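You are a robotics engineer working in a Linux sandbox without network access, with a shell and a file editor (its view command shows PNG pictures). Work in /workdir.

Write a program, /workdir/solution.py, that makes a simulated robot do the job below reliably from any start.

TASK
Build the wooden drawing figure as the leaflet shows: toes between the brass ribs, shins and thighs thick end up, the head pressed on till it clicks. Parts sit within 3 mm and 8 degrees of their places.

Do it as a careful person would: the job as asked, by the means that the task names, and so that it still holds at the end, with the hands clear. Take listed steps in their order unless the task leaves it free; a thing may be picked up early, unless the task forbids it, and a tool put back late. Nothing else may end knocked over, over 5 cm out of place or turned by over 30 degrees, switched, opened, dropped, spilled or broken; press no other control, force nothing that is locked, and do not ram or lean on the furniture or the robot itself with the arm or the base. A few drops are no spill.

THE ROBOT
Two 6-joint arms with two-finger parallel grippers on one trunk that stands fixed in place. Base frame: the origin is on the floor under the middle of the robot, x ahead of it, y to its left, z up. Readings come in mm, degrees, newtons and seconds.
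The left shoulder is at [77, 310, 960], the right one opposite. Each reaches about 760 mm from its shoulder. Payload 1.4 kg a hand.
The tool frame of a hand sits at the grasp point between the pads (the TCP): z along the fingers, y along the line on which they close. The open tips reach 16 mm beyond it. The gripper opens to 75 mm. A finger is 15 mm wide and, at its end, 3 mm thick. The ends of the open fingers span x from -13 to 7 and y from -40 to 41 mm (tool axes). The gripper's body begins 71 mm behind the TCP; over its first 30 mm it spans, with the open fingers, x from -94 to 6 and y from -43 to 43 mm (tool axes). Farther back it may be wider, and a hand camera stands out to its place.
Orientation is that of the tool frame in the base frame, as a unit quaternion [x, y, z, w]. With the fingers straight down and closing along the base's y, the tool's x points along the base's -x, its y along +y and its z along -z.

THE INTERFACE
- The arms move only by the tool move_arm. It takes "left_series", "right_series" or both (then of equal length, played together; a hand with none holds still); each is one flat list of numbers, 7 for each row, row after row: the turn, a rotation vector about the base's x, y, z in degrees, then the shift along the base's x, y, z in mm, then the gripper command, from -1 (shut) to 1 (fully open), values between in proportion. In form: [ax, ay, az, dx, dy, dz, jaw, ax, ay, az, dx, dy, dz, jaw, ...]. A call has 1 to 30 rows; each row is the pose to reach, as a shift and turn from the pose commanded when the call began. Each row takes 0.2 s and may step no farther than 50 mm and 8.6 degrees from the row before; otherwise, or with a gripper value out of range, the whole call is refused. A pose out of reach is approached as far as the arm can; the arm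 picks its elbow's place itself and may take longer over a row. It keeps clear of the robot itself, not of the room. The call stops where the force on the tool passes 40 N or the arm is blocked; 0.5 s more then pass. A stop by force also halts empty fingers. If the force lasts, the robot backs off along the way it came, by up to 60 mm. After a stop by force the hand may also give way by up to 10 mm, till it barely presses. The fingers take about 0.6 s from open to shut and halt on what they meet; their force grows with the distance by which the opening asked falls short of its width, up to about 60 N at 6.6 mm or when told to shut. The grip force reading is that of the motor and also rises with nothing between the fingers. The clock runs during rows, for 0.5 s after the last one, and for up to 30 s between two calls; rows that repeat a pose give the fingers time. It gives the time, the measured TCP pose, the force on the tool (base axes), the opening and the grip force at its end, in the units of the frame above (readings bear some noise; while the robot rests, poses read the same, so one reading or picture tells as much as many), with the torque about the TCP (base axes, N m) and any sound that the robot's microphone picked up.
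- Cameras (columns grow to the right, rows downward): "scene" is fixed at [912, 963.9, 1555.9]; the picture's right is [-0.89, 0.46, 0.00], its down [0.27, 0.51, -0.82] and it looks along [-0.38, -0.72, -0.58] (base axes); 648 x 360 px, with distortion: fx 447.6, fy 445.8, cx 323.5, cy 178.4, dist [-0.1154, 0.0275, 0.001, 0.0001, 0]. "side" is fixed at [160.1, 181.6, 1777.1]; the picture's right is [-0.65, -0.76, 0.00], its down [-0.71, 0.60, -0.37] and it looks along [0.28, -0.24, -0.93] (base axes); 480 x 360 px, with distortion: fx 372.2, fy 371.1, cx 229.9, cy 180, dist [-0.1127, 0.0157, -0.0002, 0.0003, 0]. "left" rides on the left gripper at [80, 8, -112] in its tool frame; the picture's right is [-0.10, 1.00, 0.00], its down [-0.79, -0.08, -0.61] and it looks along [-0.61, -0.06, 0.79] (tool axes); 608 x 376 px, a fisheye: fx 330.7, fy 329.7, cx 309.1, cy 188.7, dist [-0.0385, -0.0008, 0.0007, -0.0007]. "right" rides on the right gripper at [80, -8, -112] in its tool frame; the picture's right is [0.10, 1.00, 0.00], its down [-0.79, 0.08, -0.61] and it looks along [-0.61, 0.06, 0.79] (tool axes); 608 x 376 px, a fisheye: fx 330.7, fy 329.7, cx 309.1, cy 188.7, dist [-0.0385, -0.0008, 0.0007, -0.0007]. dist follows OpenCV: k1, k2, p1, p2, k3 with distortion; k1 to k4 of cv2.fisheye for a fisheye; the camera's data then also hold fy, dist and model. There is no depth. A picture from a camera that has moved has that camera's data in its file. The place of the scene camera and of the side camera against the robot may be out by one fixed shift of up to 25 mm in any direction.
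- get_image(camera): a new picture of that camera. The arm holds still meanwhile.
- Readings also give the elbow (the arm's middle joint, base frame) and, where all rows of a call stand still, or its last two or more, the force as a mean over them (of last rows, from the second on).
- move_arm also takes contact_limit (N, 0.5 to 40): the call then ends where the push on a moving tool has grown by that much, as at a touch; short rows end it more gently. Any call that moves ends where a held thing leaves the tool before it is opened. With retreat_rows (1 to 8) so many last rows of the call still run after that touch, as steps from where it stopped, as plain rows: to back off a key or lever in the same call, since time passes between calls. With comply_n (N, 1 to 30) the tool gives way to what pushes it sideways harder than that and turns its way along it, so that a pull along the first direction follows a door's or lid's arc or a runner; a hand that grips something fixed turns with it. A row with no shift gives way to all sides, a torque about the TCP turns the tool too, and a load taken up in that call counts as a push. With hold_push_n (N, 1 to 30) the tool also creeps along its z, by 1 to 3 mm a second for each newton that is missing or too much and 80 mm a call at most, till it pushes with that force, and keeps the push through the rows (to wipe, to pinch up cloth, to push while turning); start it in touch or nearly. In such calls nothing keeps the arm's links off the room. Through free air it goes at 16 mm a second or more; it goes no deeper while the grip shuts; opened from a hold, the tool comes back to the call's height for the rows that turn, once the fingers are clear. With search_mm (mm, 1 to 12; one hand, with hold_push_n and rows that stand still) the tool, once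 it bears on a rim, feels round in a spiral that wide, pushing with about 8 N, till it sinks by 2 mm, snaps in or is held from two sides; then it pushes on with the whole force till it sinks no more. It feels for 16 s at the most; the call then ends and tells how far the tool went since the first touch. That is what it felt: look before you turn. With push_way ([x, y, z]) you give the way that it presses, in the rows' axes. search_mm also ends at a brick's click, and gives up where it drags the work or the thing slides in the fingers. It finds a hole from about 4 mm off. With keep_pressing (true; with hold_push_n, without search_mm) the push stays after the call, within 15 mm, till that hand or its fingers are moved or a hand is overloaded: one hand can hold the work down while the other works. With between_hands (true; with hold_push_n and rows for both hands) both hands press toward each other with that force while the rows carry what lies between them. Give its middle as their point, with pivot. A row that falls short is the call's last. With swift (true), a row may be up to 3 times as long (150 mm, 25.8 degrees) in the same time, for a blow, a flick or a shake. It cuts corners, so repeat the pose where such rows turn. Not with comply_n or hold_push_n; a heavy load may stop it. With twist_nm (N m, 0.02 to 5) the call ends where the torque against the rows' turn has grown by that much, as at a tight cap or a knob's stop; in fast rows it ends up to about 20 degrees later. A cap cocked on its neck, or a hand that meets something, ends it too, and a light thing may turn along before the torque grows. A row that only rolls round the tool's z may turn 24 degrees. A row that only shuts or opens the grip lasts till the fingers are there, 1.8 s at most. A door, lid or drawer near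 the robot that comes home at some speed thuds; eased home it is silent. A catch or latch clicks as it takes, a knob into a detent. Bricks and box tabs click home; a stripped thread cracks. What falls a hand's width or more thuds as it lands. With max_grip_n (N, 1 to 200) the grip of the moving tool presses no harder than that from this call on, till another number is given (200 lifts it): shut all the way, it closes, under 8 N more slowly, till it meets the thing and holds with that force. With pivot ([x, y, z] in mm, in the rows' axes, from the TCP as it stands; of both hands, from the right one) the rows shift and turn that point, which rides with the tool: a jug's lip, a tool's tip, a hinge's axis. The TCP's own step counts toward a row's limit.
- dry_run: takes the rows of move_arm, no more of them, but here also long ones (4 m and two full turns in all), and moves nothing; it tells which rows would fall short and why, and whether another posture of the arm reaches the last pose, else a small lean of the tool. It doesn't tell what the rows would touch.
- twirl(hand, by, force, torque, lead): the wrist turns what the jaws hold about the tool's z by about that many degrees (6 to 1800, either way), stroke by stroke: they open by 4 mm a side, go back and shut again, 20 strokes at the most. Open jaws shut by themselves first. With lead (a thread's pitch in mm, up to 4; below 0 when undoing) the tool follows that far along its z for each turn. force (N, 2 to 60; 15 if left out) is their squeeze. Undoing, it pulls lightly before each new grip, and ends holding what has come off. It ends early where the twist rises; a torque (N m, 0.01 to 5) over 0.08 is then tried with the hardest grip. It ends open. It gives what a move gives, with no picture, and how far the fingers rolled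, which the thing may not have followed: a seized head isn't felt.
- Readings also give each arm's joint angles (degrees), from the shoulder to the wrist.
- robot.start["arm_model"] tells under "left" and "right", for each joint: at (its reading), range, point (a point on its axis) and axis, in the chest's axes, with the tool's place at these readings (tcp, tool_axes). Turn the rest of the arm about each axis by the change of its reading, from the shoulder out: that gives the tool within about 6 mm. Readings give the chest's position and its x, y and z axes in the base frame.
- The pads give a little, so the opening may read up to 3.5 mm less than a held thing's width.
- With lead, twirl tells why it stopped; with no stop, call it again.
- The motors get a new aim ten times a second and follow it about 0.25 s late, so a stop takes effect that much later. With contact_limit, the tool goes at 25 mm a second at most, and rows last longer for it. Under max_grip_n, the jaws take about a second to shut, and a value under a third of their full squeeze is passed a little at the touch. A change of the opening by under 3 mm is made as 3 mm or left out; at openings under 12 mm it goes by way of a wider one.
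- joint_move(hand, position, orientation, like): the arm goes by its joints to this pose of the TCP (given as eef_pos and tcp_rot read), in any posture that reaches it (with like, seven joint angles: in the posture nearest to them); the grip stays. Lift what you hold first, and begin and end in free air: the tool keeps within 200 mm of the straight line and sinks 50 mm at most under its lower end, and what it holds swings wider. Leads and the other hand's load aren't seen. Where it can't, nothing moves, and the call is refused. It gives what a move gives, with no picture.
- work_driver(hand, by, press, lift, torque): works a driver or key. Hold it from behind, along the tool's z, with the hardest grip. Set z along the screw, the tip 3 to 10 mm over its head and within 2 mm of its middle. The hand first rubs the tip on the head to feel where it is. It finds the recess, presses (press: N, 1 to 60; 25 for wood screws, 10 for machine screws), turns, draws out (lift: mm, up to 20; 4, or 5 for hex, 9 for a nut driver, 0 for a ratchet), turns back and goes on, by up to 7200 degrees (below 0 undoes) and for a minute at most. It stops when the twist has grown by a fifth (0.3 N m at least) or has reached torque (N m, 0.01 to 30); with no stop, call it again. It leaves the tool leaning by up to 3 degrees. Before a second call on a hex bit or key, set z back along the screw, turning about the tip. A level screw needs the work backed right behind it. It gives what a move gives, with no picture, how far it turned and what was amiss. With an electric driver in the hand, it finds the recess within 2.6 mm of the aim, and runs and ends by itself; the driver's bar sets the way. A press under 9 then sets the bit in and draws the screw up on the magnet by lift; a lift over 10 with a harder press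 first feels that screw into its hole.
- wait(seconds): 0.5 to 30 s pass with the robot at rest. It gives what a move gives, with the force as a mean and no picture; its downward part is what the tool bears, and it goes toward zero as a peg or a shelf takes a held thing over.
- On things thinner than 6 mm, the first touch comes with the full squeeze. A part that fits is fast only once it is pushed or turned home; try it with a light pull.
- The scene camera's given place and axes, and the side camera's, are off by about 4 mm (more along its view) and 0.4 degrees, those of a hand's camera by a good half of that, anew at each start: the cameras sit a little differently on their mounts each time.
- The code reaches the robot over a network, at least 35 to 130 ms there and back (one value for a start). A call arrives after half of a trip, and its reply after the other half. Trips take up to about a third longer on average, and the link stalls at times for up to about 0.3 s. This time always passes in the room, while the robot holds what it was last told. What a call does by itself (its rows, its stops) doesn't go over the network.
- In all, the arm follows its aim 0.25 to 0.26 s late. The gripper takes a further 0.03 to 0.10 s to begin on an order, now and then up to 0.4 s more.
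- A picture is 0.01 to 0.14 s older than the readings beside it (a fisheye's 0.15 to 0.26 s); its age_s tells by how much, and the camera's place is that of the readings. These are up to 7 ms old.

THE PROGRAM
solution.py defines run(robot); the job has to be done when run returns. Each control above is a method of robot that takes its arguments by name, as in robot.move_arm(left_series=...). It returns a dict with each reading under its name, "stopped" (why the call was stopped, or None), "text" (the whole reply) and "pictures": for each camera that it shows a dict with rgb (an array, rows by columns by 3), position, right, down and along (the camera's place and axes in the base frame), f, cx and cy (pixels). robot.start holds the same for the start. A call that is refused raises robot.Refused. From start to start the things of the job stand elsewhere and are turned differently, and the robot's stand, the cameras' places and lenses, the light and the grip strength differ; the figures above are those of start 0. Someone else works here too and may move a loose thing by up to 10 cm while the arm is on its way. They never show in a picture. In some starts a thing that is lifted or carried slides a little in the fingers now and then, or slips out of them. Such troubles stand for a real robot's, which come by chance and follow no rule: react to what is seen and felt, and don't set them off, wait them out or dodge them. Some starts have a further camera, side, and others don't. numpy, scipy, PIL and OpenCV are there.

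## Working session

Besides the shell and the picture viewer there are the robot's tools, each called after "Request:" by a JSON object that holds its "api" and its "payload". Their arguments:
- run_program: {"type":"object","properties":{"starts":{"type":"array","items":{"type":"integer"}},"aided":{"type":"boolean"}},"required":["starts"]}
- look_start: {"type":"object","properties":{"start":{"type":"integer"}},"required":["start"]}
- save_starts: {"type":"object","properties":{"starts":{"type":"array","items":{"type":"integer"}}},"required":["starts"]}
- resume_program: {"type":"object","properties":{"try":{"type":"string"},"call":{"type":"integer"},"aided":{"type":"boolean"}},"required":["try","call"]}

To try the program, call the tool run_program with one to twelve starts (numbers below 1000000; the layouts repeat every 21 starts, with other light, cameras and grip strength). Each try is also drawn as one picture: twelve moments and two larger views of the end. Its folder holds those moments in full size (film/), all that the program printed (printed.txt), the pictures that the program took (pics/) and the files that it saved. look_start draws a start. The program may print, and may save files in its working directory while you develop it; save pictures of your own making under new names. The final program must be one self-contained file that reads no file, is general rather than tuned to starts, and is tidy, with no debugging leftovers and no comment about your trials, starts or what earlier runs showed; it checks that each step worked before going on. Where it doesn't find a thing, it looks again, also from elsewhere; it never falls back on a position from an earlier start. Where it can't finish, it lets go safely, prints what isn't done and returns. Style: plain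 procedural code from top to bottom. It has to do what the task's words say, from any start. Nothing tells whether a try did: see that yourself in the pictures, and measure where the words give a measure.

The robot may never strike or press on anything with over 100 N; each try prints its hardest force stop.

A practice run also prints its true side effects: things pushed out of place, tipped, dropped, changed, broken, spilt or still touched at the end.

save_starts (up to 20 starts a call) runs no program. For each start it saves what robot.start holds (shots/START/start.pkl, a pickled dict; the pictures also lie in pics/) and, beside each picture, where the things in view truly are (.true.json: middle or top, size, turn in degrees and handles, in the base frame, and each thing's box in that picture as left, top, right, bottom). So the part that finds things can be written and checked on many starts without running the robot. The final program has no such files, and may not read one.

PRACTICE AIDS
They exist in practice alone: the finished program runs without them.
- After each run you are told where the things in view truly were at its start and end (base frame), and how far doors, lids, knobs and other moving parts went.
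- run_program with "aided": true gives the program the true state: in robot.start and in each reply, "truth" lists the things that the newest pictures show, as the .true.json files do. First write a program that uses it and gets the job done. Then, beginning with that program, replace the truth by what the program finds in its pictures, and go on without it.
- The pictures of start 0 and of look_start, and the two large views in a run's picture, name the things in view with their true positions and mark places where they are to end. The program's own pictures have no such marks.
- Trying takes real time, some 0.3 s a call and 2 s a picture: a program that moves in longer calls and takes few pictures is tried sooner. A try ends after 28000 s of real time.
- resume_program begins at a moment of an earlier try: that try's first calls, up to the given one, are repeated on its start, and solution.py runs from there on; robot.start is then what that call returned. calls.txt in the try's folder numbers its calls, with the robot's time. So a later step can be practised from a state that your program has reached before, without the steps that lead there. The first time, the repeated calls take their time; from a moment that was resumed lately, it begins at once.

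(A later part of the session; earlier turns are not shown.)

```bash
cd /workdir; sh dev/mk.sh; wc -l solution.py src/*.py; ls; cat dev/mk.sh; cat dev/tap.py
```

```text
  2035 solution.py
   251 src/a_geom.py
   163 src/b_arm.py
   168 src/c_survey.py
   118 src/d_parts.py
   153 src/e_fit.py
   195 src/f_find.py
   308 src/g_plan.py
   182 src/h_look.py
   391 src/i_work.py
  3964 total
__pycache__
cases
dev
pics
runs
shots
solution.py
src
start0
tab.py
tab2.py
trace.txt
cd /workdir; cat src/*.py dev/tap.py $1 > solution.py; python3 -m py_compile solution.py


import pickle as _pickle, time as _time, traceback as _tb, os as _os
np.set_printoptions(precision=1, suppress=True, linewidth=200)
class _TooLong(Exception): pass
class _Tap:
    def __init__(s, r):
        s.r = r; s.start = r.start; s.Refused = r.Refused; s.log = [('start', {}, s.slim(r.start))]
    def slim(s, r):
        return {**r, 'pictures': {c: {k: v for k, v in p.items() if k != 'rgb'} for c, p in r.get('pictures', {}).items()}}
    def __getattr__(s, name):
        def call(**k):
            if len(s.log) > 2600: raise _TooLong()
            try: r = getattr(s.r, name)(**k)
            except s.Refused as e:
                s.log.append((name, k, str(e))); raise
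            s.log.append((name, k, s.slim(r)))
            if name != 'get_image':
                odd = [l for l in ("" if name == "dry_run" else r["text"]).split('\n') if any(w in l.lower() for w in ('sound', 'heard', 'click', 'thud', 'short by', 'stopped', 'left the'))]
                if r.get("stopped") or odd: _say("   !!", r["stopped"], ' / '.join(odd)[:200])
            return r
        return call
_OUT = open('trace.txt', 'w'); _CPU = {}
def _say(*a): print('%4d' % len(TAP.log), *a, file=_OUT, flush=True)
def _crop(v, items, others, X, half, size=200):
    z = unit(X - v.T[:3, 3]); x = unit(np.cross(z, UP)); y = np.cross(z, x); g = np.linspace(-half, half, size)
    im = cv2.remap(np.ascontiguousarray(v.rgb[..., ::-1]), project(v, X + g[None, :, None] * x + g[:, None, None] * y).astype(np.float32), None, cv2.INTER_CUBIC)
    for it in items:
        D = outline_of([it], v, others)[0] - v.T[:3, 3]; D = D / (D @ z)[:, None] * norm(X - v.T[:3, 3])
        for a, b in zip(D @ x, D @ y):
            if abs(a) < half and abs(b) < half: cv2.circle(im, (int(round((a / half + 1) / 2 * (size - 1) * 4)), int(round((b / half + 1) / 2 * (size - 1) * 4))), 2, (255, 0, 255), -1, cv2.LINE_AA, 2)
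    return im
def _wrap(name, after=None, before=None):
    f = globals()[name]
    def g(*a, **k):
        if before: before(*a, **k)
        t = _time.process_time()
        try: r = f(*a, **k)
        finally: _CPU[name] = _CPU.get(name, 0) + _time.process_time() - t
        if after: after(r, *a, **k)
        return r
    globals()[name] = g
def _pitch(T): return np.degrees(np.arccos(np.clip(-T[2, 2], -1, 1))) * (1 if T[2, 0] < 0 else -1)
_agreement = agreement
def _conf(r, group, views, others):
    import sys
    fr = sys._getframe(2); who = fr.f_code.co_name; world = fr.f_locals['world']; item = group[0]
    _say(f'  {who} {item.kind} conf {r:.2f}', item.T[:3, 3], 'tilt %.1f hd %.1f' % (angle(item.T[:3, 2], UP), heading_of(item.T)), [round(100 * _agreement(group, [v], others)) for v in views], fr.f_locals['scores'].round() if who == 'fit_hold' else '')
    held = [a.held for a in world.arms if a.held]
    if who != 'fit_figure' or r < 0.35:
        its = group + ([b for b in [world.stand] + world.built if b.kind in ('stand', 'pelvis', 'chest') and b is not item] if who in ('fit_hold', 'find_seated') else [])
        X = middle(item) - (8 * UP if held else 0)
        cv2.imwrite('v%04d_%s_%s.jpg' % (len(TAP.log), who, item.kind), np.hstack([_crop(v, its, others, X, max(item.form.radius * 1.1, 14) + (14 if held else 4)) for v in views]), [1, 92])
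def _slim(world):
    import copy
    memo = {id(a.robot): None for a in world.arms}
    for f in list(FORMS.values()) + list(FINGERS.values()) + [PALM, CAMERA]: memo[id(f)] = None
    for a in world.arms: memo[id(a.reply)] = None
    memo[id(world.marks)] = world.marks.astype(np.float16)
    for st in STEPS:
        for k, se in enumerate(st): memo[id(se)] = (next(n for n, x in enumerate(STEPS) if x is st), k)
    for it in world.loose + world.built + world.refuted + [a.held for a in world.arms if a.held]: memo[id(getattr(it, 'views', 0))] = None
    return copy.deepcopy(world, memo)
def _adv(world, seats, *a):
    _say('== advance', seats[0].kind, len(seats)); _pickle.dump(_slim(world), open('w%04d.pkl' % (len(TAP.log) - 1), 'wb'))
_wrap('agreement', _conf)
_RAW = []
def _case(world, item, seat, views):
    _pickle.dump((_slim(world), [(n, k) for n, st in enumerate(STEPS) for k, se in enumerate(st) if se is seat][0], [{k: x for k, x in vars(v).items() if k in ('rgb', 'T', 'hand', 'width', 'f', 'centre', 'dist', 'free')} for v in views]), open('h%04d_%s.pkl' % (len(TAP.log), item.kind), 'wb'))
_wrap('fit_hold', before=_case)
_wrap('advance', before=_adv)
_wrap('take', before=lambda w, p: _say(f' take {p.item.kind} {p.arm.name} pitch {_pitch(p.start):.0f}>{_pitch(p.end):.0f} w {p.grip.width} stop {p.stop:.0f} cost {p.cost:.1f}', 'seat' if p.seat else 'REST', p.end[:3, 3]),
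      after=lambda r, w, p: _say('  width %.1f' % p.arm.width))
_wrap('glide', lambda r, arm, *P, **k: _say('   glide to z %.1f miss' % P[-1][2, 3], r))
def _si(world, p): world._old = p.item.in_hand
_wrap('sight_in', before=_si, after=lambda r, w, p: _say('  in hand', carry(p.item.in_hand, p.item.form.middle) - carry(w._old, p.item.form.middle), turn_of(p.item.in_hand @ inv(w._old)), 'off', r[1] - p.seat.lift * UP, turn_of(p.item.T @ inv(r[0] @ p.item.in_hand))))
_wrap('check_seat', lambda r, w, it: _say('  SEAT' if it.checked else '  NUDGED', it.kind), before=lambda w, it: _pickle.dump(_slim(w), open('w%04d.pkl' % (len(TAP.log) - 1), 'wb')))
_wrap('find_seated', lambda r, w, it: _say('  seated %s h %.1f twist %.1f base %.1f crooked %.2f facing %.1f' % (it.kind, r, twist(w, it), twist(w, base_of(w, it.seat)), crookedness(w, it), facing(w))))
_wrap('plan_nudge', lambda p, w, it: p and _say(f' nudge {it.kind} {p.arm.name} pitch {_pitch(p.start):.0f} cost {p.cost:.1f}', (p.end - p.start)[:3, 3]))
_wrap('recover', before=lambda w: _say('== recover'))
_wrap('take_stock', lambda r, w, v: _say('  STOCK', len(v), w.stand.T[:3, 3], round(heading_of(w.stand.T)), [(i.kind, *middle(i)[:2].round().astype(int).tolist(), round(getattr(i, 'score', 0))) for i in w.loose]))
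_wrap('set_down', before=lambda w, p: _say(' set_down', p.arm.name, p.end[:3, 3]))
_wrap('press_on', before=lambda w, p: _say(f' press {p.arm.name} pitch {_pitch(p.end):.0f}'))
_wrap('thread', before=lambda w, p: _say(f' thread {p.item.kind} {p.arm.name} pitch {_pitch(p.end):.0f} stop {p.stop:.0f}'))
_print = print
def print(*a, **k):
    _print(*a, **k)
    if not k: _say('** PRINT', *a)
for _n in ('route', 'look', 'fit', 'search', 'plan_move', 'first_look', 'photograph'): _wrap(_n)
_run = run
def run(robot):
    global TAP
    TAP = _Tap(robot); t = _time.time()
    try: _run(TAP)
    except Exception: _say(_tb.format_exc()); print(_tb.format_exc()[-300:])
    import resource; _say('mem', resource.getrusage(resource.RUSAGE_SELF).ru_maxrss // 1024)
    _pickle.dump(TAP.log, open('log.pkl', 'wb')); _say('real %.0f cpu %.0f' % (_time.time() - t, _time.process_time()), {k: round(v) for k, v in _CPU.items()})
def _load(robot, path):
    global WORLD
    WORLD = w = _pickle.load(open(path, 'rb'))
    for it in w.mats + w.leaflets + w.fixed + [w.stand] + w.built + w.loose + [a.held for a in w.arms if a.held]: it.form = FORMS[it.kind]
    for it in w.built + w.loose: it.seat = it.seat and STEPS[it.seat[0]][it.seat[1]]
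    w.marks = np.float32(w.marks)
    for it in w.refuted: it.form = FORMS[it.kind]
    for a in w.arms: a.robot = robot; a.reply = robot.start
    return w
```

```bash
cd /workdir; cat src/i_work.py
```

```text
# ---------------------------------------------------------------- taking, setting down, threading and pressing

SQUEEZE = 45


def draw_off(arm, item):
    """Sets a gripped part straight on its pin or rod and draws it off in short pulls. The soft arm yields aslant, so each pull aims that way
    to give an upright force. Where the part binds, it is let down again."""
    hand, height, binds = hand_pose(arm), 0, 0
    lever = levers(links(arm, joints_now(arm)), item.T[:3, 3])[:, :3]
    slant = lever.T * (GIVE + FLEX) @ lever @ UP
    while height < item.rise - HOVER:
        aim = pose(4 * slant / slant[2]) @ raised(straightened(item, hand), height)
        lag = -glide(arm, aim, raised(aim, 6), pace=3, free=False)[2]
        height, binds = height + 10 - lag, binds + max(lag - 4.5, 0)
        if binds > 7:
            glide(arm, hand, pace=3, free=False)
            raise Mishap(f"the {item.kind} binds in this grip")


def reach_for(world, plan):
    """Puts the open jaws round a part, aiming by a last picture on the way. Gives the hand's pose."""
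    arm, item, hand, way = plan.arm, plan.item, plan.start, way_off(plan.item.kind, plan.grip, plan.start)
    distance = item.rise if way is UP else RISE
    park(world, other_arm(world, arm))
    ready_jaws(world, arm, plan.grip.width + SLACK)
    go(world, arm, joints_for(arm, pose(distance * way) @ hand))
    view, before, earlier, item.views = photograph(arm), middle(item), item.views, None
    seen = fit([[item]], [aligned(view, [item], standing(world), 6)] + earlier, standing(world), doubt=(1, 1, 1, 0.1, 0.1, 2), drift=1)[0]
    require(agreement([item], [seen], standing(world)) > 0.3, f"the {item.kind} has moved")
    item.T = pose(carry(view.hand @ inv(seen.hand), middle(item)) - middle(item)) @ item.T
    hand, arm.gripped = pose(middle(item) - before) @ hand, plan.grip.width
    note_way_out(arm, hand, distance, way)
    close_in(arm, pose(5 * way) @ hand, 1.5, way)
    require(norm(glide(arm, hand, pace=3)) < 6, f"the hand met something beside the {item.kind}")
    return hand


def take(world, plan):
    arm, item, hand = plan.arm, plan.item, reach_for(world, plan)
    set_jaws(arm, 0, max_grip_n=SQUEEZE)
    item.in_hand = item.as_taken = pose((0, -(inv(hand_pose(arm)) @ hand)[1, 3], 0)) @ inv(hand_pose(arm)) @ item.T
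    require(max(plan.grip.width - 5, 1.5) < arm.width < plan.grip.width + 2, f"the {item.kind} isn't gripped as planned")
    if on_pin(item):
        draw_off(arm, item)
    note_way_out(arm, hand, item.rise)
    arm.held, arm.gripped, item.grip, item.lay, item.troubles, item.rise, item.seat = item, arm.width, plan.grip, item.T, 0, RISE, None
    world.loose, world.vacated = without_item(world.loose, item), world.vacated + [middle(item)]
    withdraw(arm)


def has_slipped(arm):
    return arm.width < 0.35 * arm.gripped


def let_go(plan, slack=SLACK):
    arm, way = plan.arm, way_off(plan.item.kind, plan.grip, plan.end)
    require(not has_slipped(arm), f"the {plan.item.kind} has slipped out", Lost)
    set_jaws(arm, plan.grip.width + slack)
    arm.held, plan.item.lay = None, None
    if way is not UP:
        note_way_out(arm, hand_pose(arm), RISE, way)


def set_down(world, plan):
    arm, item, hand = plan.arm, plan.item, plan.end
    go(world, arm, joints_for(arm, raised(hand, RISE)))
    note_way_out(arm, hand, RISE)
    glide(arm, raised(hand, 10))
    glide(arm, raised(hand, -1), pace=3)
    let_go(plan)
    item.T, item.moves = hand @ item.in_hand, item.moves + 1
    world.loose.append(item)
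    withdraw(arm)


def sight_in(world, plan):
    """Measures the held part and what it goes on with both cameras. Gives the hand's pose at the seat, and the part's way from there."""
    arm, item, seat, helper, own = plan.arm, plan.item, plan.seat, other_arm(world, plan.arm), photograph(plan.arm)
    require(not has_slipped(arm), f"the {item.kind} has slipped out", Lost)
    item.T = own.hand @ item.in_hand
    views = look_twice(world, helper, item, [own], carry(seat_pose(world, seat), lattice((-3, 3), (-3, 3), seat.lift - np.array([-1, 5, 10]))))
    park(world, helper)
    require(fit_hold(world, item, seat, views) > 0.3, f"the {item.kind} isn't seen in the hand")
    goal = nearest_fit(item, seat_pose(world, seat))
    return goal @ inv(item.in_hand), (item.T - goal)[:3, 3]


def as_planned(plan, hand):
    in_reach = freedom(plan.arm, joints_for(plan.arm, raised(hand, (plan.stop, plan.seat.lift + HOVER)))).min() > -2
    return in_reach and norm((hand - plan.end)[:3, 3]) < 10 and norm(turn_of(hand @ inv(plan.end))) < 10


def onto_tip(world, arm, hand):
    """Lowers the held part past the hand's pose at the tip; where it is blocked, tries again a little to the side."""
    for aim in (hand, pose(np.r_[world.dice.normal(0, 0.6, 2), 0]) @ hand):
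        close_in(arm, raised(aim, 2.5), 1)
        glide(arm, raised(aim, -4), pace=3)
        if glide(arm, raised(aim, -10), pace=3)[2] < 6.5:
            return
        glide(arm, raised(hand_pose(arm), 8))
    glide(arm, raised(hand, HOVER))


def thread(world, plan):
    """Puts the held part on its rod or pin. Tells whether it did; it doesn't where the part lies in the hand otherwise than planned."""
    arm, item, lift, hand = plan.arm, plan.item, plan.seat.lift, plan.end
    go(world, arm, joints_for(arm, raised(hand, lift + HOVER)))
    note_way_out(arm, hand, lift + HOVER)
    for attempt in range(5):
        hand, off = sight_in(world, plan)
        if off[2] < lift - 4 and norm(off[:2]) < 4:
            break
        require(attempt < 4, f"the {item.kind} doesn't go on")
        withdraw(arm)
        if not as_planned(plan, hand):
            return False
        note_way_out(arm, hand, lift + HOVER)
        onto_tip(world, arm, raised(hand, lift))
    hand = seat_pose(world, plan.seat, True) @ inv(seat_pose(world, plan.seat)) @ hand
    for height in np.arange(plan.stop + 0.5, off[2], 30)[::-1]:
        if glide(arm, raised(hand, height))[2] > 5:
            break
    let_go(plan)
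    return True


def press_on(world, plan):
    """Presses the held head onto the neck till it is heard to click. Tells whether it did, as thread does."""
    arm = plan.arm
    for force in (20, 26, 30):
        go(world, arm, joints_for(arm, raised(plan.end, HOVER)))
        note_way_out(arm, plan.end, RISE)
        for attempt in range(4):
            hand, off = sight_in(world, plan)
            if not as_planned(plan, hand):
                return False
            if attempt and norm(off[:2]) < 0.7 + 0.4 * attempt:
                break
            close_in(arm, raised(hand, 4), 0.7)
        glide(arm, raised(hand, -1), pace=3)
        rest, neck = arm.aim, seat_pose(world, plan.seat)[:3, 3]
        pressing = bear_down(arm, rest, neck, np.r_[np.linspace(0, force, 12), force, force])
        clicked = any(word in arm.reply.get("heard", "") for word in ("snap", "click"))
        if pressing:
            bear_down(arm, rest, neck, np.r_[np.linspace(force, 0, 8), 0, 0])
        if clicked:
            let_go(plan, 30)
            return True
    raise Mishap("the head doesn't click")


def count_as_built(world, item, seat):
    if item.kind == "head":
        doubt_all(world, "arm")
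    item.T, item.seat, item.checked, item.nudges = settled(world, seat), seat, False, 0
    world.built.append(item)


# ---------------------------------------------------------------- checking and straightening

LEEWAY = {"foot": (4.5, 3.2), "pelvis": (7, 4), "chest": (3, 8), "arm": (7, 8)}  # degrees of twist and of tilt


def doubt_all(world, kind):
    for item in world.built:
        item.checked &= item.kind != kind


def crookedness(world, item):
    """How far a seated part is turned from its place, as a share of its leeway."""
    goal = settled(world, item.seat)
    return np.divide((abs(turn_of(item.T @ inv(goal))[2]), angle(item.T[:3, 2], goal[:3, 2])), LEEWAY.get(item.kind, np.inf)).max()


def nudge(world, plan):
    """Pushes a part straight. Pushed at an arm, it is the chest that turns."""
    arm, item, base = plan.arm, plan.item, base_of(world, plan.item.seat)
    item.nudges += 1
    doubt_all(world, item.kind)
    hand = reach_for(world, plan)
    glide(arm, plan.end @ inv(plan.start) @ hand, pace=1.5, free=False)
    glide(arm, hand, pace=3, free=False)
    if item.kind == "arm":
        base.T = base.T @ spin("z", -twist(world, base))
    withdraw(arm)


def find_seated(world, item):
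    """Finds a part that should be in its seat, with two more views where the first two leave a doubt. Gives how high it sits, if it is there."""
    arm, seat, views = nearest_arm(world, item), item.seat, []
    twists = [0] if item.kind in ROUND else np.arange(-180, 180, 10) if item.kind == "foot" else np.arange(-12, 13, 4)
    park(world, other_arm(world, arm))
    ready_jaws(world, arm, 75)
    for heights in ([0], np.arange(0, seat.lift + 1, 3)):
        item.T = settled(world, seat)
        base, views = fit_figure(world, seat, look_twice(world, arm, item, views), 0.7)
        goal = settled(world, seat)
        item.T = search(item.kind, raised(goal, heights)[:, None] @ spin("z", twists), without(views, standing(world, item)), 1, 4)
        item.views = fit([[item]], views, standing(world), doubt=(2, 2, 2, 5, 5, 8), drift=0.3)[-2:]
        height = (item.T - goal)[2, 3] * (item.kind != "head") if agreement([item], item.views, standing(world)) > 0.3 else np.inf
        if height < 4 and max(crookedness(world, other) for other in [item] + [base] * (item.kind == "arm")) < 1:
            break
    return height


def check_seat(world, item):
    """Makes sure that a part has sunk into its seat and sits straight. One that is askew is nudged; if that is no use, it counts as loose again."""
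    height = find_seated(world, item)
    crooked = crookedness(world, base_of(world, item.seat) if item.kind == "arm" else item)
    if height < 4 and crooked > 1 and item.kind in NUDGES and item.nudges < 4 and (plan := plan_nudge(world, item)):
        nudge(world, plan)
    elif height < 4 and crookedness(world, item) < 1.3:
        item.T = item.T if item.kind in BASES else settled(world, item.seat)
        item.views, item.checked, item.askew, world.setbacks = None, True, crooked > 1.5, 0
    else:
        world.built = without_item(world.built, item)
        require(height < np.inf, f"the {item.kind} isn't in its seat", Lost)
        item.rise = max(item.seat.lift + HOVER - height, RISE)
        world.loose.append(item)
        raise Mishap(f"the {item.kind} doesn't sit right")


# ---------------------------------------------------------------- deciding what to do next

def best_plan(world, item, seats, detours):
    """The cheapest plan to one of the seats, counting what the other seat will cost the part's twin."""
    twins, choices = [other for other in without_item(world.loose, item) if other.kind == item.kind not in ROUND], []
    for seat in seats:
        if plan := plan_move(world, item, seat, detours):
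            rest = [plan_move(world, twin, other, 0) for twin in twins for other in without_item(seats, seat)]
            choices.append((plan.cost + sum(then.cost if then else 20 for then in rest), plan))
    return min(choices, key=lambda choice: choice[0])[1] if choices else None


def examined(world, item):
    if not item.views:
        examine(world, item)
    return item


def plan_for_held(world, item, seats):
    """The held part goes on to its seat if it can and hasn't failed to twice; else it goes back on the table."""
    onward = seats if item.kind == seats[0].kind else []
    plan = item.troubles < 2 and (best_plan(world, item, onward, 0) or best_plan(world, item, onward, 1)) or plan_move(world, item, None, 0)
    if not plan:
        item.in_hand, item.troubles = inv(item.grip.T), -1
    return plan


def plan_ahead(world):
    """A move that an upper part needs before the figure grows too tall to reach past."""
    for step in STEPS[6:8] + STEPS[9:]:
        later = foreseen(world, step)
        for item in [item for item in world.loose if item.kind == step[0].kind and item.moves < 3]:
            if not plan_move(later, examined(world, item), step[0], 0):
                if plan := plan_move(world, item, step[0], 1, later) or plan_move(world, item, step[0], 2, later):
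                    return plan
    return None


def plan_for_loose(world, seats):
    """The plan for the part that gets to one of these seats with the fewest stops, else for a neighbour that is in its way."""
    items = sorted((item for item in world.loose if item.kind == seats[0].kind), key=lambda item: item.seat is None)
    require(items, f"no {seats[0].kind} is to be seen", Lost)
    items = items[:1] if items[0].seat else items
    for detours in range(3):
        for item in items:
            if plan := best_plan(world, examined(world, item), seats, detours):
                return plan
    for item in [item for item in items if not plan_move(world, item, None, 0)]:
        for other in sorted(without_item(world.loose, item), key=lambda other: norm(middle(other) - middle(item)))[:4]:
            if plan_move(changed(world, loose=without_item(world.loose, other)), item, None, 0):
                if plan := plan_move(world, examined(world, other), None, 0):
                    return plan
    return None


def advance(world, seats):
    """Brings a part to one of these seats, or at least nearer to that."""
    if in_hands(world):
        plan = plan_for_held(world, in_hands(world)[0], seats)
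    else:
        plan = seats[0].kind == "pelvis" and plan_ahead(world) or plan_for_loose(world, seats)
    require(plan, f"no grip gets a {seats[0].kind} to its place")
    if not plan.arm.held:
        take(world, plan)
    if not plan.seat:
        set_down(world, plan)
    elif (thread if plan.seat.lift else press_on)(world, plan):
        count_as_built(world, plan.item, plan.seat)
        withdraw(plan.arm)


# ---------------------------------------------------------------- the job

def first_look(robot):
    arms = [new_arm(robot, name) for name in ("left", "right")]
    views = survey(arms)
    calibrate(arms, views)
    world = SimpleNamespace(arms=arms, mats=level(arms, views), stand=thing("stand", np.eye(4)), stand_seen=[], fixed=[], built=[], loose=[], vacated=[], refuted=[],
                            setbacks=0, lost=False, dice=np.random.default_rng(0))
    world.table = world.mats[0].T[2, 3]
    world.leaflets = find_leaflets(world, views)
    take_stock(world, views)
    return world


def look_again(world):
    """Looks the whole table over from new places, keeping off all places to which the figure may have been moved."""
    top, views = max(carry(item.T, item.form.corners)[:, 2].max() for item in [world.stand] + world.built), []
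    wary = changed(world, fixed=world.fixed + as_things([(shape([lathe((world.table, 125), (top, 125))], step=12), pose((*world.stand.T[:2, 3], 0)))]))
    for arm in world.arms:
        if not arm.held:
            set_jaws(arm, 75)
        for q in for_side(arm, SURVEY):
            q = q + world.dice.normal(0, (4, 3, 3, 4, 4, 6), (12, 6))
            q = q[freedom(arm, q) > 1]
            way = next((way for goal in q[travel_room(wary, arm, q) > 12][:2] if (way := route(wary, arm, goal)) is not None), None)
            if way is not None:
                require(follow(arm, way), f"the {arm.name} arm was stopped")
                views.append(photograph(arm))
        park(wary, arm)
    take_stock(world, views)


def recover(world):
    """After a setback: takes the hands clear, and looks for what is lost."""
    fallen = []
    for arm in world.arms:
        take_readings(arm, arm.robot.wait(seconds=0.5))
        if arm.held and has_slipped(arm):
            arm.held.T, arm.held.lay, world.lost = hand_pose(arm) @ arm.held.in_hand, None, True
            fallen, arm.held = [arm.held], None
        if arm.held:
            arm.held.troubles += 1
        withdraw(arm)
    for arm in sorted(world.arms, key=lambda arm: arm.held is not None):
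        park(world, arm)
    for item in fallen:
        for seat in open_seats(world):
            if seat.kind == item.kind != "head" and norm((seat_pose(world, seat) - item.T)[:2, 3]) < 6:
                count_as_built(world, item, seat)
                world.lost = False
    if world.lost:
        look_again(world)
        world.lost = False


def build(world):
    """Works through the leaflet's steps, checking each before the next."""
    for _ in range(80):
        if unchecked := [item for item in world.built if not item.checked]:
            check_seat(world, unchecked[-1])
        elif seats := open_seats(world):
            advance(world, seats)
        else:
            return
    raise Mishap("the work gets no further")


def clear_hands(world):
    for arm in world.arms:
        if arm.held and not has_slipped(arm) and (plan := plan_move(world, arm.held, None, 0)):
            set_down(world, plan)
    for arm in world.arms:
        park(world, arm)


def run(robot):
    world, troubles = first_look(robot), (Mishap, robot.Refused, ValueError)
    for _ in range(25):
        try:
            if world.setbacks:
                recover(world)
            build(world)
            break
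        except troubles as trouble:
            print("Setback:", trouble)
            world.setbacks += 1
            world.lost |= isinstance(trouble, Lost) or world.setbacks % 3 == 0
            if world.setbacks > 8:
                break
    try:
        clear_hands(world)
    except troubles as trouble:
        print("The hands aren't clear:", trouble)
    missing = [seat.kind for step in STEPS for seat in step if not any(item.seat is seat and item.checked and not item.askew for item in world.built)]
    print("Not done: " + ", ".join(missing) + " not in place." if missing else "The figure is built.")
```

Request:
{"api": "run_program", "payload": {"starts": [0,5,7,9,10]}}

```text
start 0: the program ran to its end; ended at 2916 s after 1285 calls; force stops 0; side effects: none; picture: runs/037_start0/film.png
truly, at the start (base frame, mm): figure stand middle [477.0, -92.0, 817.0], turned 173.0 degrees; wooden foot middle [366.0, 7.0, 738.0], turned -91.0 degrees; wooden foot middle [474.0, 65.0, 745.0], turned 129.0 degrees; wooden shin middle [419.0, 159.0, 759.0], turned -81.0 degrees; wooden shin middle [470.0, 288.0, 759.0], turned -81.0 degrees; small joint ball middle [588.0, -62.0, 736.0], turned 114.0 degrees; small joint ball middle [315.0, 256.0, 736.0], turned -68.0 degrees; wooden thigh middle [545.0, 168.0, 766.0], turned 40.0 degrees; wooden thigh middle [410.0, 218.0, 766.0], turned -81.0 degrees; small joint ball middle [608.0, 188.0, 739.0], turned 90.0 degrees; small joint ball middle [374.0, 282.0, 745.0], turned 104.0 degrees; wooden pelvis middle [341.0, -372.0, 781.0], turned -31.0 degrees; large waist ball middle [618.0, -309.0, 738.0], turned -3.0 degrees; wooden chest middle [325.0, -221.0, 759.0], turned -98.0 degrees; wooden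 arm middle [540.0, -383.0, 811.0], turned -90.0 degrees; wooden arm middle [540.0, -328.0, 811.0], turned 90.0 degrees
truly, at the end (base frame, mm): figure stand middle [391.0, -114.0, 817.0], turned 174.0 degrees; wooden foot middle [375.0, -99.0, 756.0], turned 172.0 degrees; wooden foot middle [410.0, -103.0, 756.0], turned 175.0 degrees; wooden shin middle [409.0, -115.0, 784.0], turned -48.0 degrees; wooden shin middle [374.0, -112.0, 784.0], turned 153.0 degrees; small joint ball middle [409.0, -116.0, 811.0], turned 163.0 degrees; small joint ball middle [372.0, -113.0, 878.0], turned -41.0 degrees; wooden thigh middle [408.0, -116.0, 845.0], turned 73.0 degrees; wooden thigh middle [373.0, -112.0, 845.0], turned -175.0 degrees; small joint ball middle [410.0, -116.0, 878.0], turned -177.0 degrees; small joint ball middle [372.0, -112.0, 811.0], turned -9.0 degrees; wooden pelvis middle [391.0, -114.0, 935.0], turned -6.0 degrees; large waist ball middle [391.0, -114.0, 920.0], turned 68.0 degrees; wooden chest middle [391.0, -114.0, 957.0], turned 173.0 degrees; wooden arm middle [439.0, -119.0, 916.0], turned -7.0 degrees; wooden arm middle [343.0, -108.0, 916.0], turned 173.0 degrees
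Setback: the right arm finds no free way
Setback: no waist is to be seen
The figure is built.

start 5: the program ran to its end; ended at 2852 s after 1217 calls; force stops 0; side effects: none; picture: runs/037_start5/film.png
truly, at the start (base frame, mm): figure stand middle [449.0, -69.0, 817.0], turned -87.0 degrees; wooden foot middle [350.0, 44.0, 738.0], turned -57.0 degrees; wooden foot middle [330.0, -33.0, 738.0], turned 12.0 degrees; wooden shin middle [419.0, 150.0, 759.0], turned -91.0 degrees; wooden shin middle [492.0, 268.0, 759.0], turned -91.0 degrees; small joint ball middle [335.0, -102.0, 736.0], turned -149.0 degrees; small joint ball middle [568.0, 216.0, 745.0], turned 140.0 degrees; wooden thigh middle [571.0, 141.0, 766.0], turned 92.0 degrees; wooden thigh middle [420.0, 210.0, 766.0], turned -91.0 degrees; small joint ball middle [474.0, 362.0, 736.0], turned -114.0 degrees; small joint ball middle [564.0, 68.0, 745.0], turned -27.0 degrees; wooden pelvis middle [607.0, -193.0, 781.0], turned -95.0 degrees; large waist ball middle [319.0, -318.0, 738.0], turned -152.0 degrees; wooden chest middle [404.0, -245.0, 768.0], turned -70.0 degrees; wooden arm middle [540.0, -383.0, 811.0], turned -90.0 degrees; wooden arm middle [540.0, -328.0, 811.0], turned 90.0 degrees
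truly, at the end (base frame, mm): figure stand middle [449.0, -69.0, 817.0], turned -87.0 degrees; wooden foot middle [434.0, -52.0, 756.0], turned -88.0 degrees; wooden foot middle [437.0, -87.0, 756.0], turned -89.0 degrees; wooden shin middle [450.0, -86.0, 784.0], turned -139.0 degrees; wooden shin middle [448.0, -51.0, 784.0], turned -96.0 degrees; small joint ball middle [449.0, -87.0, 811.0], turned -148.0 degrees; wooden thigh middle [450.0, -87.0, 845.0], turned 41.0 degrees; wooden thigh middle [448.0, -51.0, 845.0], turned -168.0 degrees; small joint ball middle [448.0, -51.0, 878.0], turned -163.0 degrees; small joint ball middle [448.0, -51.0, 811.0], turned -43.0 degrees; wooden pelvis middle [449.0, -69.0, 935.0], turned -87.0 degrees; large waist ball middle [450.0, -70.0, 920.0], turned -177.0 degrees; wooden chest middle [449.0, -69.0, 957.0], turned 92.0 degrees; wooden arm middle [451.0, -117.0, 916.0], turned -88.0 degrees; wooden arm middle [448.0, -21.0, 916.0], turned 92.0 degrees; wooden head middle [449.0, -69.0, 1005.0], turned -176.0 degrees
Setback: the chest isn't where it was
The figure is built.

start 7: the program ran to its end; ended at 2675 s after 1166 calls; force stops 0; side effects: none; picture: runs/037_start7/film.png
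truly, at the start (base frame, mm): figure stand middle [548.0, -24.0, 817.0], turned -74.0 degrees; wooden foot middle [540.0, 420.0, 738.0], turned 108.0 degrees; wooden foot middle [619.0, 366.0, 738.0], turned 63.0 degrees; wooden shin middle [478.0, 171.0, 759.0], turned -90.0 degrees; wooden shin middle [548.0, 291.0, 759.0], turned -90.0 degrees; small joint ball middle [396.0, 297.0, 736.0], turned -39.0 degrees; small joint ball middle [412.0, 32.0, 736.0], turned -106.0 degrees; wooden thigh middle [599.0, 180.0, 766.0], turned 54.0 degrees; wooden thigh middle [466.0, 243.0, 766.0], turned -40.0 degrees; small joint ball middle [381.0, 219.0, 736.0], turned -12.0 degrees; small joint ball middle [548.0, 247.0, 745.0], turned 158.0 degrees; wooden pelvis middle [547.0, -306.0, 790.0], turned 40.0 degrees; large waist ball middle [391.0, -217.0, 738.0], turned 84.0 degrees; wooden chest middle [508.0, -208.0, 768.0], turned -16.0 degrees; wooden arm middle [608.0, -350.0, 811.0], turned -86.0 degrees; wooden arm middle [604.0, -295.0, 811.0], turned 94.0 degrees
truly, at the end (base frame, mm): figure stand middle [477.0, -91.0, 817.0], turned -75.0 degrees; wooden foot middle [459.0, -78.0, 756.0], turned -75.0 degrees; wooden foot middle [468.0, -112.0, 756.0], turned -74.0 degrees; wooden shin middle [471.0, -74.0, 784.0], turned -163.0 degrees; wooden shin middle [481.0, -109.0, 784.0], turned -42.0 degrees; small joint ball middle [472.0, -73.0, 878.0], turned -130.0 degrees; small joint ball middle [482.0, -109.0, 811.0], turned -75.0 degrees; wooden thigh middle [481.0, -109.0, 845.0], turned -17.0 degrees; wooden thigh middle [472.0, -74.0, 845.0], turned -119.0 degrees; small joint ball middle [481.0, -109.0, 878.0], turned 10.0 degrees; small joint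 ball middle [472.0, -74.0, 811.0], turned 165.0 degrees; wooden pelvis middle [477.0, -91.0, 935.0], turned 105.0 degrees; large waist ball middle [477.0, -90.0, 920.0], turned 25.0 degrees; wooden chest middle [476.0, -91.0, 957.0], turned -76.0 degrees; wooden arm middle [488.0, -138.0, 916.0], turned -76.0 degrees; wooden arm middle [465.0, -44.0, 916.0], turned 104.0 degrees
Setback: the ball has moved
Setback: the ball isn't seen in the hand
The figure is built.

start 9: the program ran to its end; ended at 3233 s after 1398 calls; force stops 0; side effects: none; picture: runs/037_start9/film.png
truly, at the start (base frame, mm): figure stand middle [452.0, -96.0, 817.0], turned -80.0 degrees; wooden foot middle [314.0, -133.0, 738.0], turned 145.0 degrees; wooden foot middle [497.0, 47.0, 747.0], turned 37.0 degrees; wooden shin middle [360.0, 135.0, 759.0], turned -90.0 degrees; wooden shin middle [444.0, 229.0, 759.0], turned 111.0 degrees; small joint ball middle [343.0, -40.0, 736.0], turned 17.0 degrees; small joint ball middle [273.0, 263.0, 736.0], turned 146.0 degrees; wooden thigh middle [500.0, 135.0, 766.0], turned -90.0 degrees; wooden thigh middle [360.0, 195.0, 766.0], turned -90.0 degrees; small joint ball middle [539.0, 178.0, 745.0], turned -99.0 degrees; small joint ball middle [443.0, 372.0, 736.0], turned -9.0 degrees; wooden pelvis middle [433.0, -393.0, 790.0], turned 155.0 degrees; large waist ball middle [414.0, -255.0, 747.0], turned 122.0 degrees; wooden chest middle [512.0, -515.0, 759.0], turned 109.0 degrees; wooden arm middle [490.0, -382.0, 811.0], turned -90.0 degrees; wooden arm middle [490.0, -328.0, 811.0], turned 90.0 degrees
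truly, at the end (base frame, mm): figure stand middle [452.0, -96.0, 817.0], turned -80.0 degrees; wooden foot middle [442.0, -116.0, 756.0], turned -79.0 degrees; wooden foot middle [436.0, -81.0, 756.0], turned -78.0 degrees; wooden shin middle [455.0, -114.0, 784.0], turned -87.0 degrees; wooden shin middle [449.0, -78.0, 784.0], turned 118.0 degrees; wooden thigh middle [448.0, -78.0, 845.0], turned -142.0 degrees; wooden thigh middle [455.0, -114.0, 845.0], turned -81.0 degrees; small joint ball middle [449.0, -78.0, 878.0], turned -123.0 degrees; small joint ball middle [449.0, -78.0, 811.0], turned -40.0 degrees; wooden pelvis middle [451.0, -95.0, 935.0], turned -81.0 degrees; large waist ball middle [451.0, -96.0, 920.0], turned 86.0 degrees; wooden chest middle [451.0, -96.0, 957.0], turned 99.0 degrees; wooden arm middle [459.0, -143.0, 916.0], turned -81.0 degrees; wooden arm middle [443.0, -48.0, 916.0], turned 99.0 degrees; wooden head middle [451.0, -95.0, 1005.0], turned -139.0 degrees; body parts board middle [431.0, -324.0, 800.0], turned -90.0 degrees
Setback: the foot isn't where it was
Setback: the head isn't where it was
The figure is built.

start 10: the program ran to its end; ended at 3247 s after 1453 calls; force stops 0; side effects: none; picture: runs/037_start10/film.png
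truly, at the start (base frame, mm): figure stand middle [504.0, -62.0, 817.0], turned 86.0 degrees; wooden foot middle [319.0, 6.0, 738.0], turned -14.0 degrees; wooden foot middle [528.0, 335.0, 738.0], turned 147.0 degrees; wooden shin middle [410.0, 135.0, 759.0], turned -90.0 degrees; wooden shin middle [466.0, 264.0, 759.0], turned -81.0 degrees; small joint ball middle [633.0, -30.0, 736.0], turned -106.0 degrees; small joint ball middle [492.0, 65.0, 745.0], turned -65.0 degrees; wooden thigh middle [550.0, 135.0, 766.0], turned -90.0 degrees; wooden thigh middle [410.0, 195.0, 766.0], turned -90.0 degrees; small joint ball middle [602.0, 344.0, 736.0], turned -68.0 degrees; small joint ball middle [584.0, 300.0, 736.0], turned -139.0 degrees; wooden pelvis middle [375.0, -182.0, 781.0], turned 10.0 degrees; large waist ball middle [369.0, -350.0, 743.0], turned 66.0 degrees; wooden chest middle [347.0, -442.0, 759.0], turned -62.0 degrees; wooden arm middle [549.0, -434.0, 811.0], turned -98.0 degrees; wooden arm middle [556.0, -380.0, 811.0], turned 82.0 degrees
truly, at the end (base frame, mm): figure stand middle [504.0, -62.0, 817.0], turned 86.0 degrees; wooden foot middle [516.0, -80.0, 756.0], turned 87.0 degrees; wooden foot middle [519.0, -44.0, 756.0], turned 88.0 degrees; wooden shin middle [505.0, -44.0, 784.0], turned -161.0 degrees; wooden shin middle [503.0, -80.0, 784.0], turned -41.0 degrees; small joint ball middle [505.0, -44.0, 811.0], turned -107.0 degrees; small joint ball middle [502.0, -80.0, 811.0], turned -69.0 degrees; wooden thigh middle [505.0, -43.0, 845.0], turned -137.0 degrees; wooden thigh middle [503.0, -80.0, 845.0], turned -112.0 degrees; small joint ball middle [505.0, -43.0, 878.0], turned -109.0 degrees; small joint ball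 middle [503.0, -80.0, 878.0], turned 119.0 degrees; wooden pelvis middle [503.0, -61.0, 935.0], turned 86.0 degrees; large waist ball middle [504.0, -61.0, 920.0], turned 57.0 degrees; wooden chest middle [504.0, -61.0, 957.0], turned 86.0 degrees; wooden arm middle [500.0, -109.0, 916.0], turned -94.0 degrees; wooden arm middle [507.0, -13.0, 916.0], turned 86.0 degrees
Setback: no grip gets a shin to its place
Setback: the waist isn't seen in the hand
Setback: the waist isn't seen in the hand
Setback: the chest has moved
Setback: the chest isn't where it was
The figure is built.
```

```bash
cd /workdir; ls runs | tail -8; ls runs/037_start0 | head -30; cat dev/tr.sh; for s in 0 5 7 9 10; do echo "--- $s"; grep -n -E "PRINT|!!|recover|STOCK|NUDG|nudge|real|mem" runs/037_start$s/trace.txt | cut -c1-220; done
```

```text
036_start2
036_start8
037_start0
037_start10
037_start5
037_start7
037_start9
tmp
calls.txt
film
film.png
h0115_foot.pkl
h0138_foot.pkl
h0183_foot.pkl
h0198_foot.pkl
h0281_shin.pkl
h0299_shin.pkl
h0315_shin.pkl
h0362_shin.pkl
h0386_shin.pkl
h0429_ball.pkl
h0445_ball.pkl
h0484_ball.pkl
h0502_ball.pkl
h0545_thigh.pkl
h0561_thigh.pkl
h0605_thigh.pkl
h0619_thigh.pkl
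h0665_ball.pkl
h0685_ball.pkl
h0724_ball.pkl
h0738_ball.pkl
h0789_pelvis.pkl
h0803_pelvis.pkl
h0933_waist.pkl
h0949_waist.pkl
h0988_chest.pkl
h1009_chest.pkl
# tr.sh run first last [g] : compact trace; g shows the glides
f=$(ls -d /workdir/runs/$1)/trace.txt
grep -v '^ *\(File\|try:\|~\|\^\)' $f | awk -v a=${2:-0} -v b=${3:-99999} '{n=$1+0; if ($1 ~ /^[0-9]+$/) k=n; if (k>=a && k<=b) print}' | sed -e 's/np.float64//; s/array//g; s/  */ /g; s/\[ /[/g; s/ *\]/]/g' | cut -c1-165 | awk -v g=$4 '/glide to z/{sub(/^ */,""); if(g)s=s" | "int($5)" "$7" "$8" "$9; next} {if(s)print "    "s; s=""; print} END{if(s)print s}'
--- 0
3:  89   STOCK 28 [ 387.5 -109.8  719.7] 175 [('arm', 538, -384, 0), ('arm', 538, -316, 0), ('ball', 368, 287, 19), ('ball', 585, -56, 11), ('ball', 310, 261, 11), ('ball', 605, 194, 3), ('chest', 323, -217, 41), ('foot'
67: 201    !! None heard: thud
74: 216  nudge foot left pitch 60 cost 0.2 [-12.7   1.2   0. ]
86: 232   NUDGED foot
134: 318    !! None heard: thud
397: 806 ** PRINT Setback: the right arm finds no free way
398: 806 == recover
404: 817 ** PRINT Setback: no waist is to be seen
405: 817 == recover
408: 903   STOCK 26 [ 387.6 -110.   720.9] 174 [('arm', 538, -385, 0), ('arm', 538, -317, 0), ('chest', 323, -217, 34), ('head', 519, -205, 22), ('waist', 617, -305, 10)]
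622:1261    !! None heard: snap
636:1286 ** PRINT The figure is built.
637:1286 mem 532
638:1286 real 1595 cpu 215 {'photograph': 8, 'search': 32, 'fit': 15, 'agreement': 1, 'take_stock': 37, 'first_look': 41, 'route': 70, 'look': 83, 'plan_move': 22, 'glide': 3, 'take': 6, 'fit_hold': 18, 'sight_in': 61, '
--- 5
3:  89   STOCK 28 [448.9 -58.8 727.5] -85 [('arm', 546, -378, 0), ('arm', 545, -310, 0), ('ball', 562, 81, 18), ('ball', 563, 230, 16), ('ball', 467, 373, 11), ('ball', 336, -95, 10), ('chest', 407, -236, 60), ('foot', 3
69: 201    !! None heard: thud
351: 721 ** PRINT Setback: the chest isn't where it was
352: 721 == recover
355: 812   STOCK 28 [448.4 -58.6 728.6] -86 [('arm', 545, -311, 0), ('arm', 545, -379, 0), ('chest', 413, -294, 76), ('head', 544, -229, 21), ('pelvis', 610, -180, 43), ('waist', 324, -310, 32)]
544:1159    !! stopped in row 14 (right hand): the arm was blocked; the commanded pose is now the measured one heard: snap / stopped in row 14 (right hand): the arm was blocked; the commanded pose is now the measured one
555:1182  nudge arm left pitch 75 cost 0.3 [5.8 0.4 0. ]
567:1198   NUDGED arm
576:1218 ** PRINT The figure is built.
577:1218 mem 529
578:1218 real 1522 cpu 191 {'photograph': 8, 'search': 33, 'fit': 14, 'agreement': 1, 'take_stock': 41, 'first_look': 40, 'route': 51, 'look': 62, 'plan_move': 22, 'glide': 2, 'take': 6, 'fit_hold': 16, 'sight_in': 53, '
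--- 7
3:  89   STOCK 28 [468.6 -85.2 721.8] -75 [('arm', 598, -282, 0), ('arm', 603, -350, 0), ('ball', 538, 255, 15), ('ball', 403, 38, 14), ('ball', 372, 224, 12), ('ball', 386, 303, 11), ('chest', 500, -202, 51), ('foot', 5
185: 404 ** PRINT Setback: the ball has moved
186: 404 == recover
325: 663 ** PRINT Setback: the ball isn't seen in the hand
326: 663 == recover
593:1141    !! stopped in row 14 (right hand): the arm was blocked; the commanded pose is now the measured one heard: snap / stopped in row 14 (right hand): the arm was blocked; the commanded pose is now the measured one
607:1167 ** PRINT The figure is built.
608:1167 mem 475
609:1167 real 1431 cpu 172 {'photograph': 7, 'search': 27, 'fit': 13, 'agreement': 1, 'take_stock': 27, 'first_look': 41, 'route': 43, 'look': 57, 'plan_move': 26, 'glide': 3, 'take': 8, 'set_down': 1, 'advance': 104, 'f
--- 9
3:  89   STOCK 28 [459.8 -98.5 721.9] -80 [('arm', 497, -324, 0), ('arm', 496, -392, 0), ('ball', 351, -42, 11), ('ball', 283, 263, 10), ('ball', 453, 371, 9), ('ball', 548, 175, 5), ('chest', 519, -518, 32), ('foot', 32
6:  95 ** PRINT Setback: the foot isn't where it was
7:  95 == recover
10: 186   STOCK 28 [459.8 -98.5 721.9] -80 [('arm', 496, -392, 0), ('arm', 496, -324, 0), ('ball', 351, -42, 11), ('ball', 452, 370, 6), ('ball', 282, 262, 5), ('ball', 549, 176, 5), ('chest', 518, -519, 34), ('foot', 50
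384: 869 ** PRINT Setback: the head isn't where it was
385: 869 == recover
388: 960   STOCK 28 [459.6 -98.5 723.2] -79 [('arm', 496, -392, 0), ('arm', 496, -324, 0), ('chest', 518, -518, 16), ('head', 304, -32, 12), ('pelvis', 439, -396, 54), ('waist', 422, -257, 31)]
633:1366    !! stopped in row 14 (right hand): the arm was blocked; the commanded pose is now the measured one heard: snap / stopped in row 14 (right hand): the arm was blocked; the commanded pose is now the measured one
649:1399 ** PRINT The figure is built.
650:1399 mem 532
651:1399 real 1738 cpu 255 {'photograph': 9, 'search': 46, 'fit': 15, 'agreement': 1, 'take_stock': 61, 'first_look': 40, 'route': 84, 'look': 91, 'advance': 149, 'recover': 39, 'plan_move': 27, 'glide': 3, 'take': 6, 'f
--- 10
3:  89   STOCK 28 [511.3 -58.8 720.6] 87 [('arm', 556, -438, 0), ('arm', 564, -371, 0), ('ball', 499, 69, 20), ('ball', 641, -27, 8), ('ball', 609, 348, 6), ('ball', 591, 303, 2), ('chest', 354, -440, 46), ('foot', 326, 
43: 147    !! None heard: thud
50: 165  nudge foot right pitch -39 cost 0.8 [ 0.7 11.3  0. ]
71: 188   NUDGED foot
102: 249    !! None heard: thud
138: 312 ** PRINT Setback: no grip gets a shin to its place
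139: 312 == recover
156: 344    !! None heard: thud
449: 886 ** PRINT Setback: the waist isn't seen in the hand
450: 886 == recover
505: 979 ** PRINT Setback: the waist isn't seen in the hand
506: 979 == recover
551:1055 ** PRINT Setback: the chest has moved
552:1055 == recover
555:1064 ** PRINT Setback: the chest isn't where it was
556:1064 == recover
559:1149   STOCK 26 [510.  -58.1 721.9] 88 [('arm', 564, -371, 0), ('arm', 555, -439, 0), ('chest', 343, -529, 23), ('head', 552, -186, 13)]
735:1427    !! stopped in row 14 (right hand): the arm was blocked; the commanded pose is now the measured one heard: snap / stopped in row 14 (right hand): the arm was blocked; the commanded pose is now the measured one
749:1454 ** PRINT The figure is built.
750:1454 mem 478
751:1454 real 1791 cpu 210 {'photograph': 9, 'search': 33, 'fit': 16, 'agreement': 2, 'take_stock': 37, 'first_look': 41, 'route': 61, 'look': 71, 'plan_move': 22, 'glide': 3, 'take': 9, 'fit_hold': 20, 'sight_in': 55, '
```

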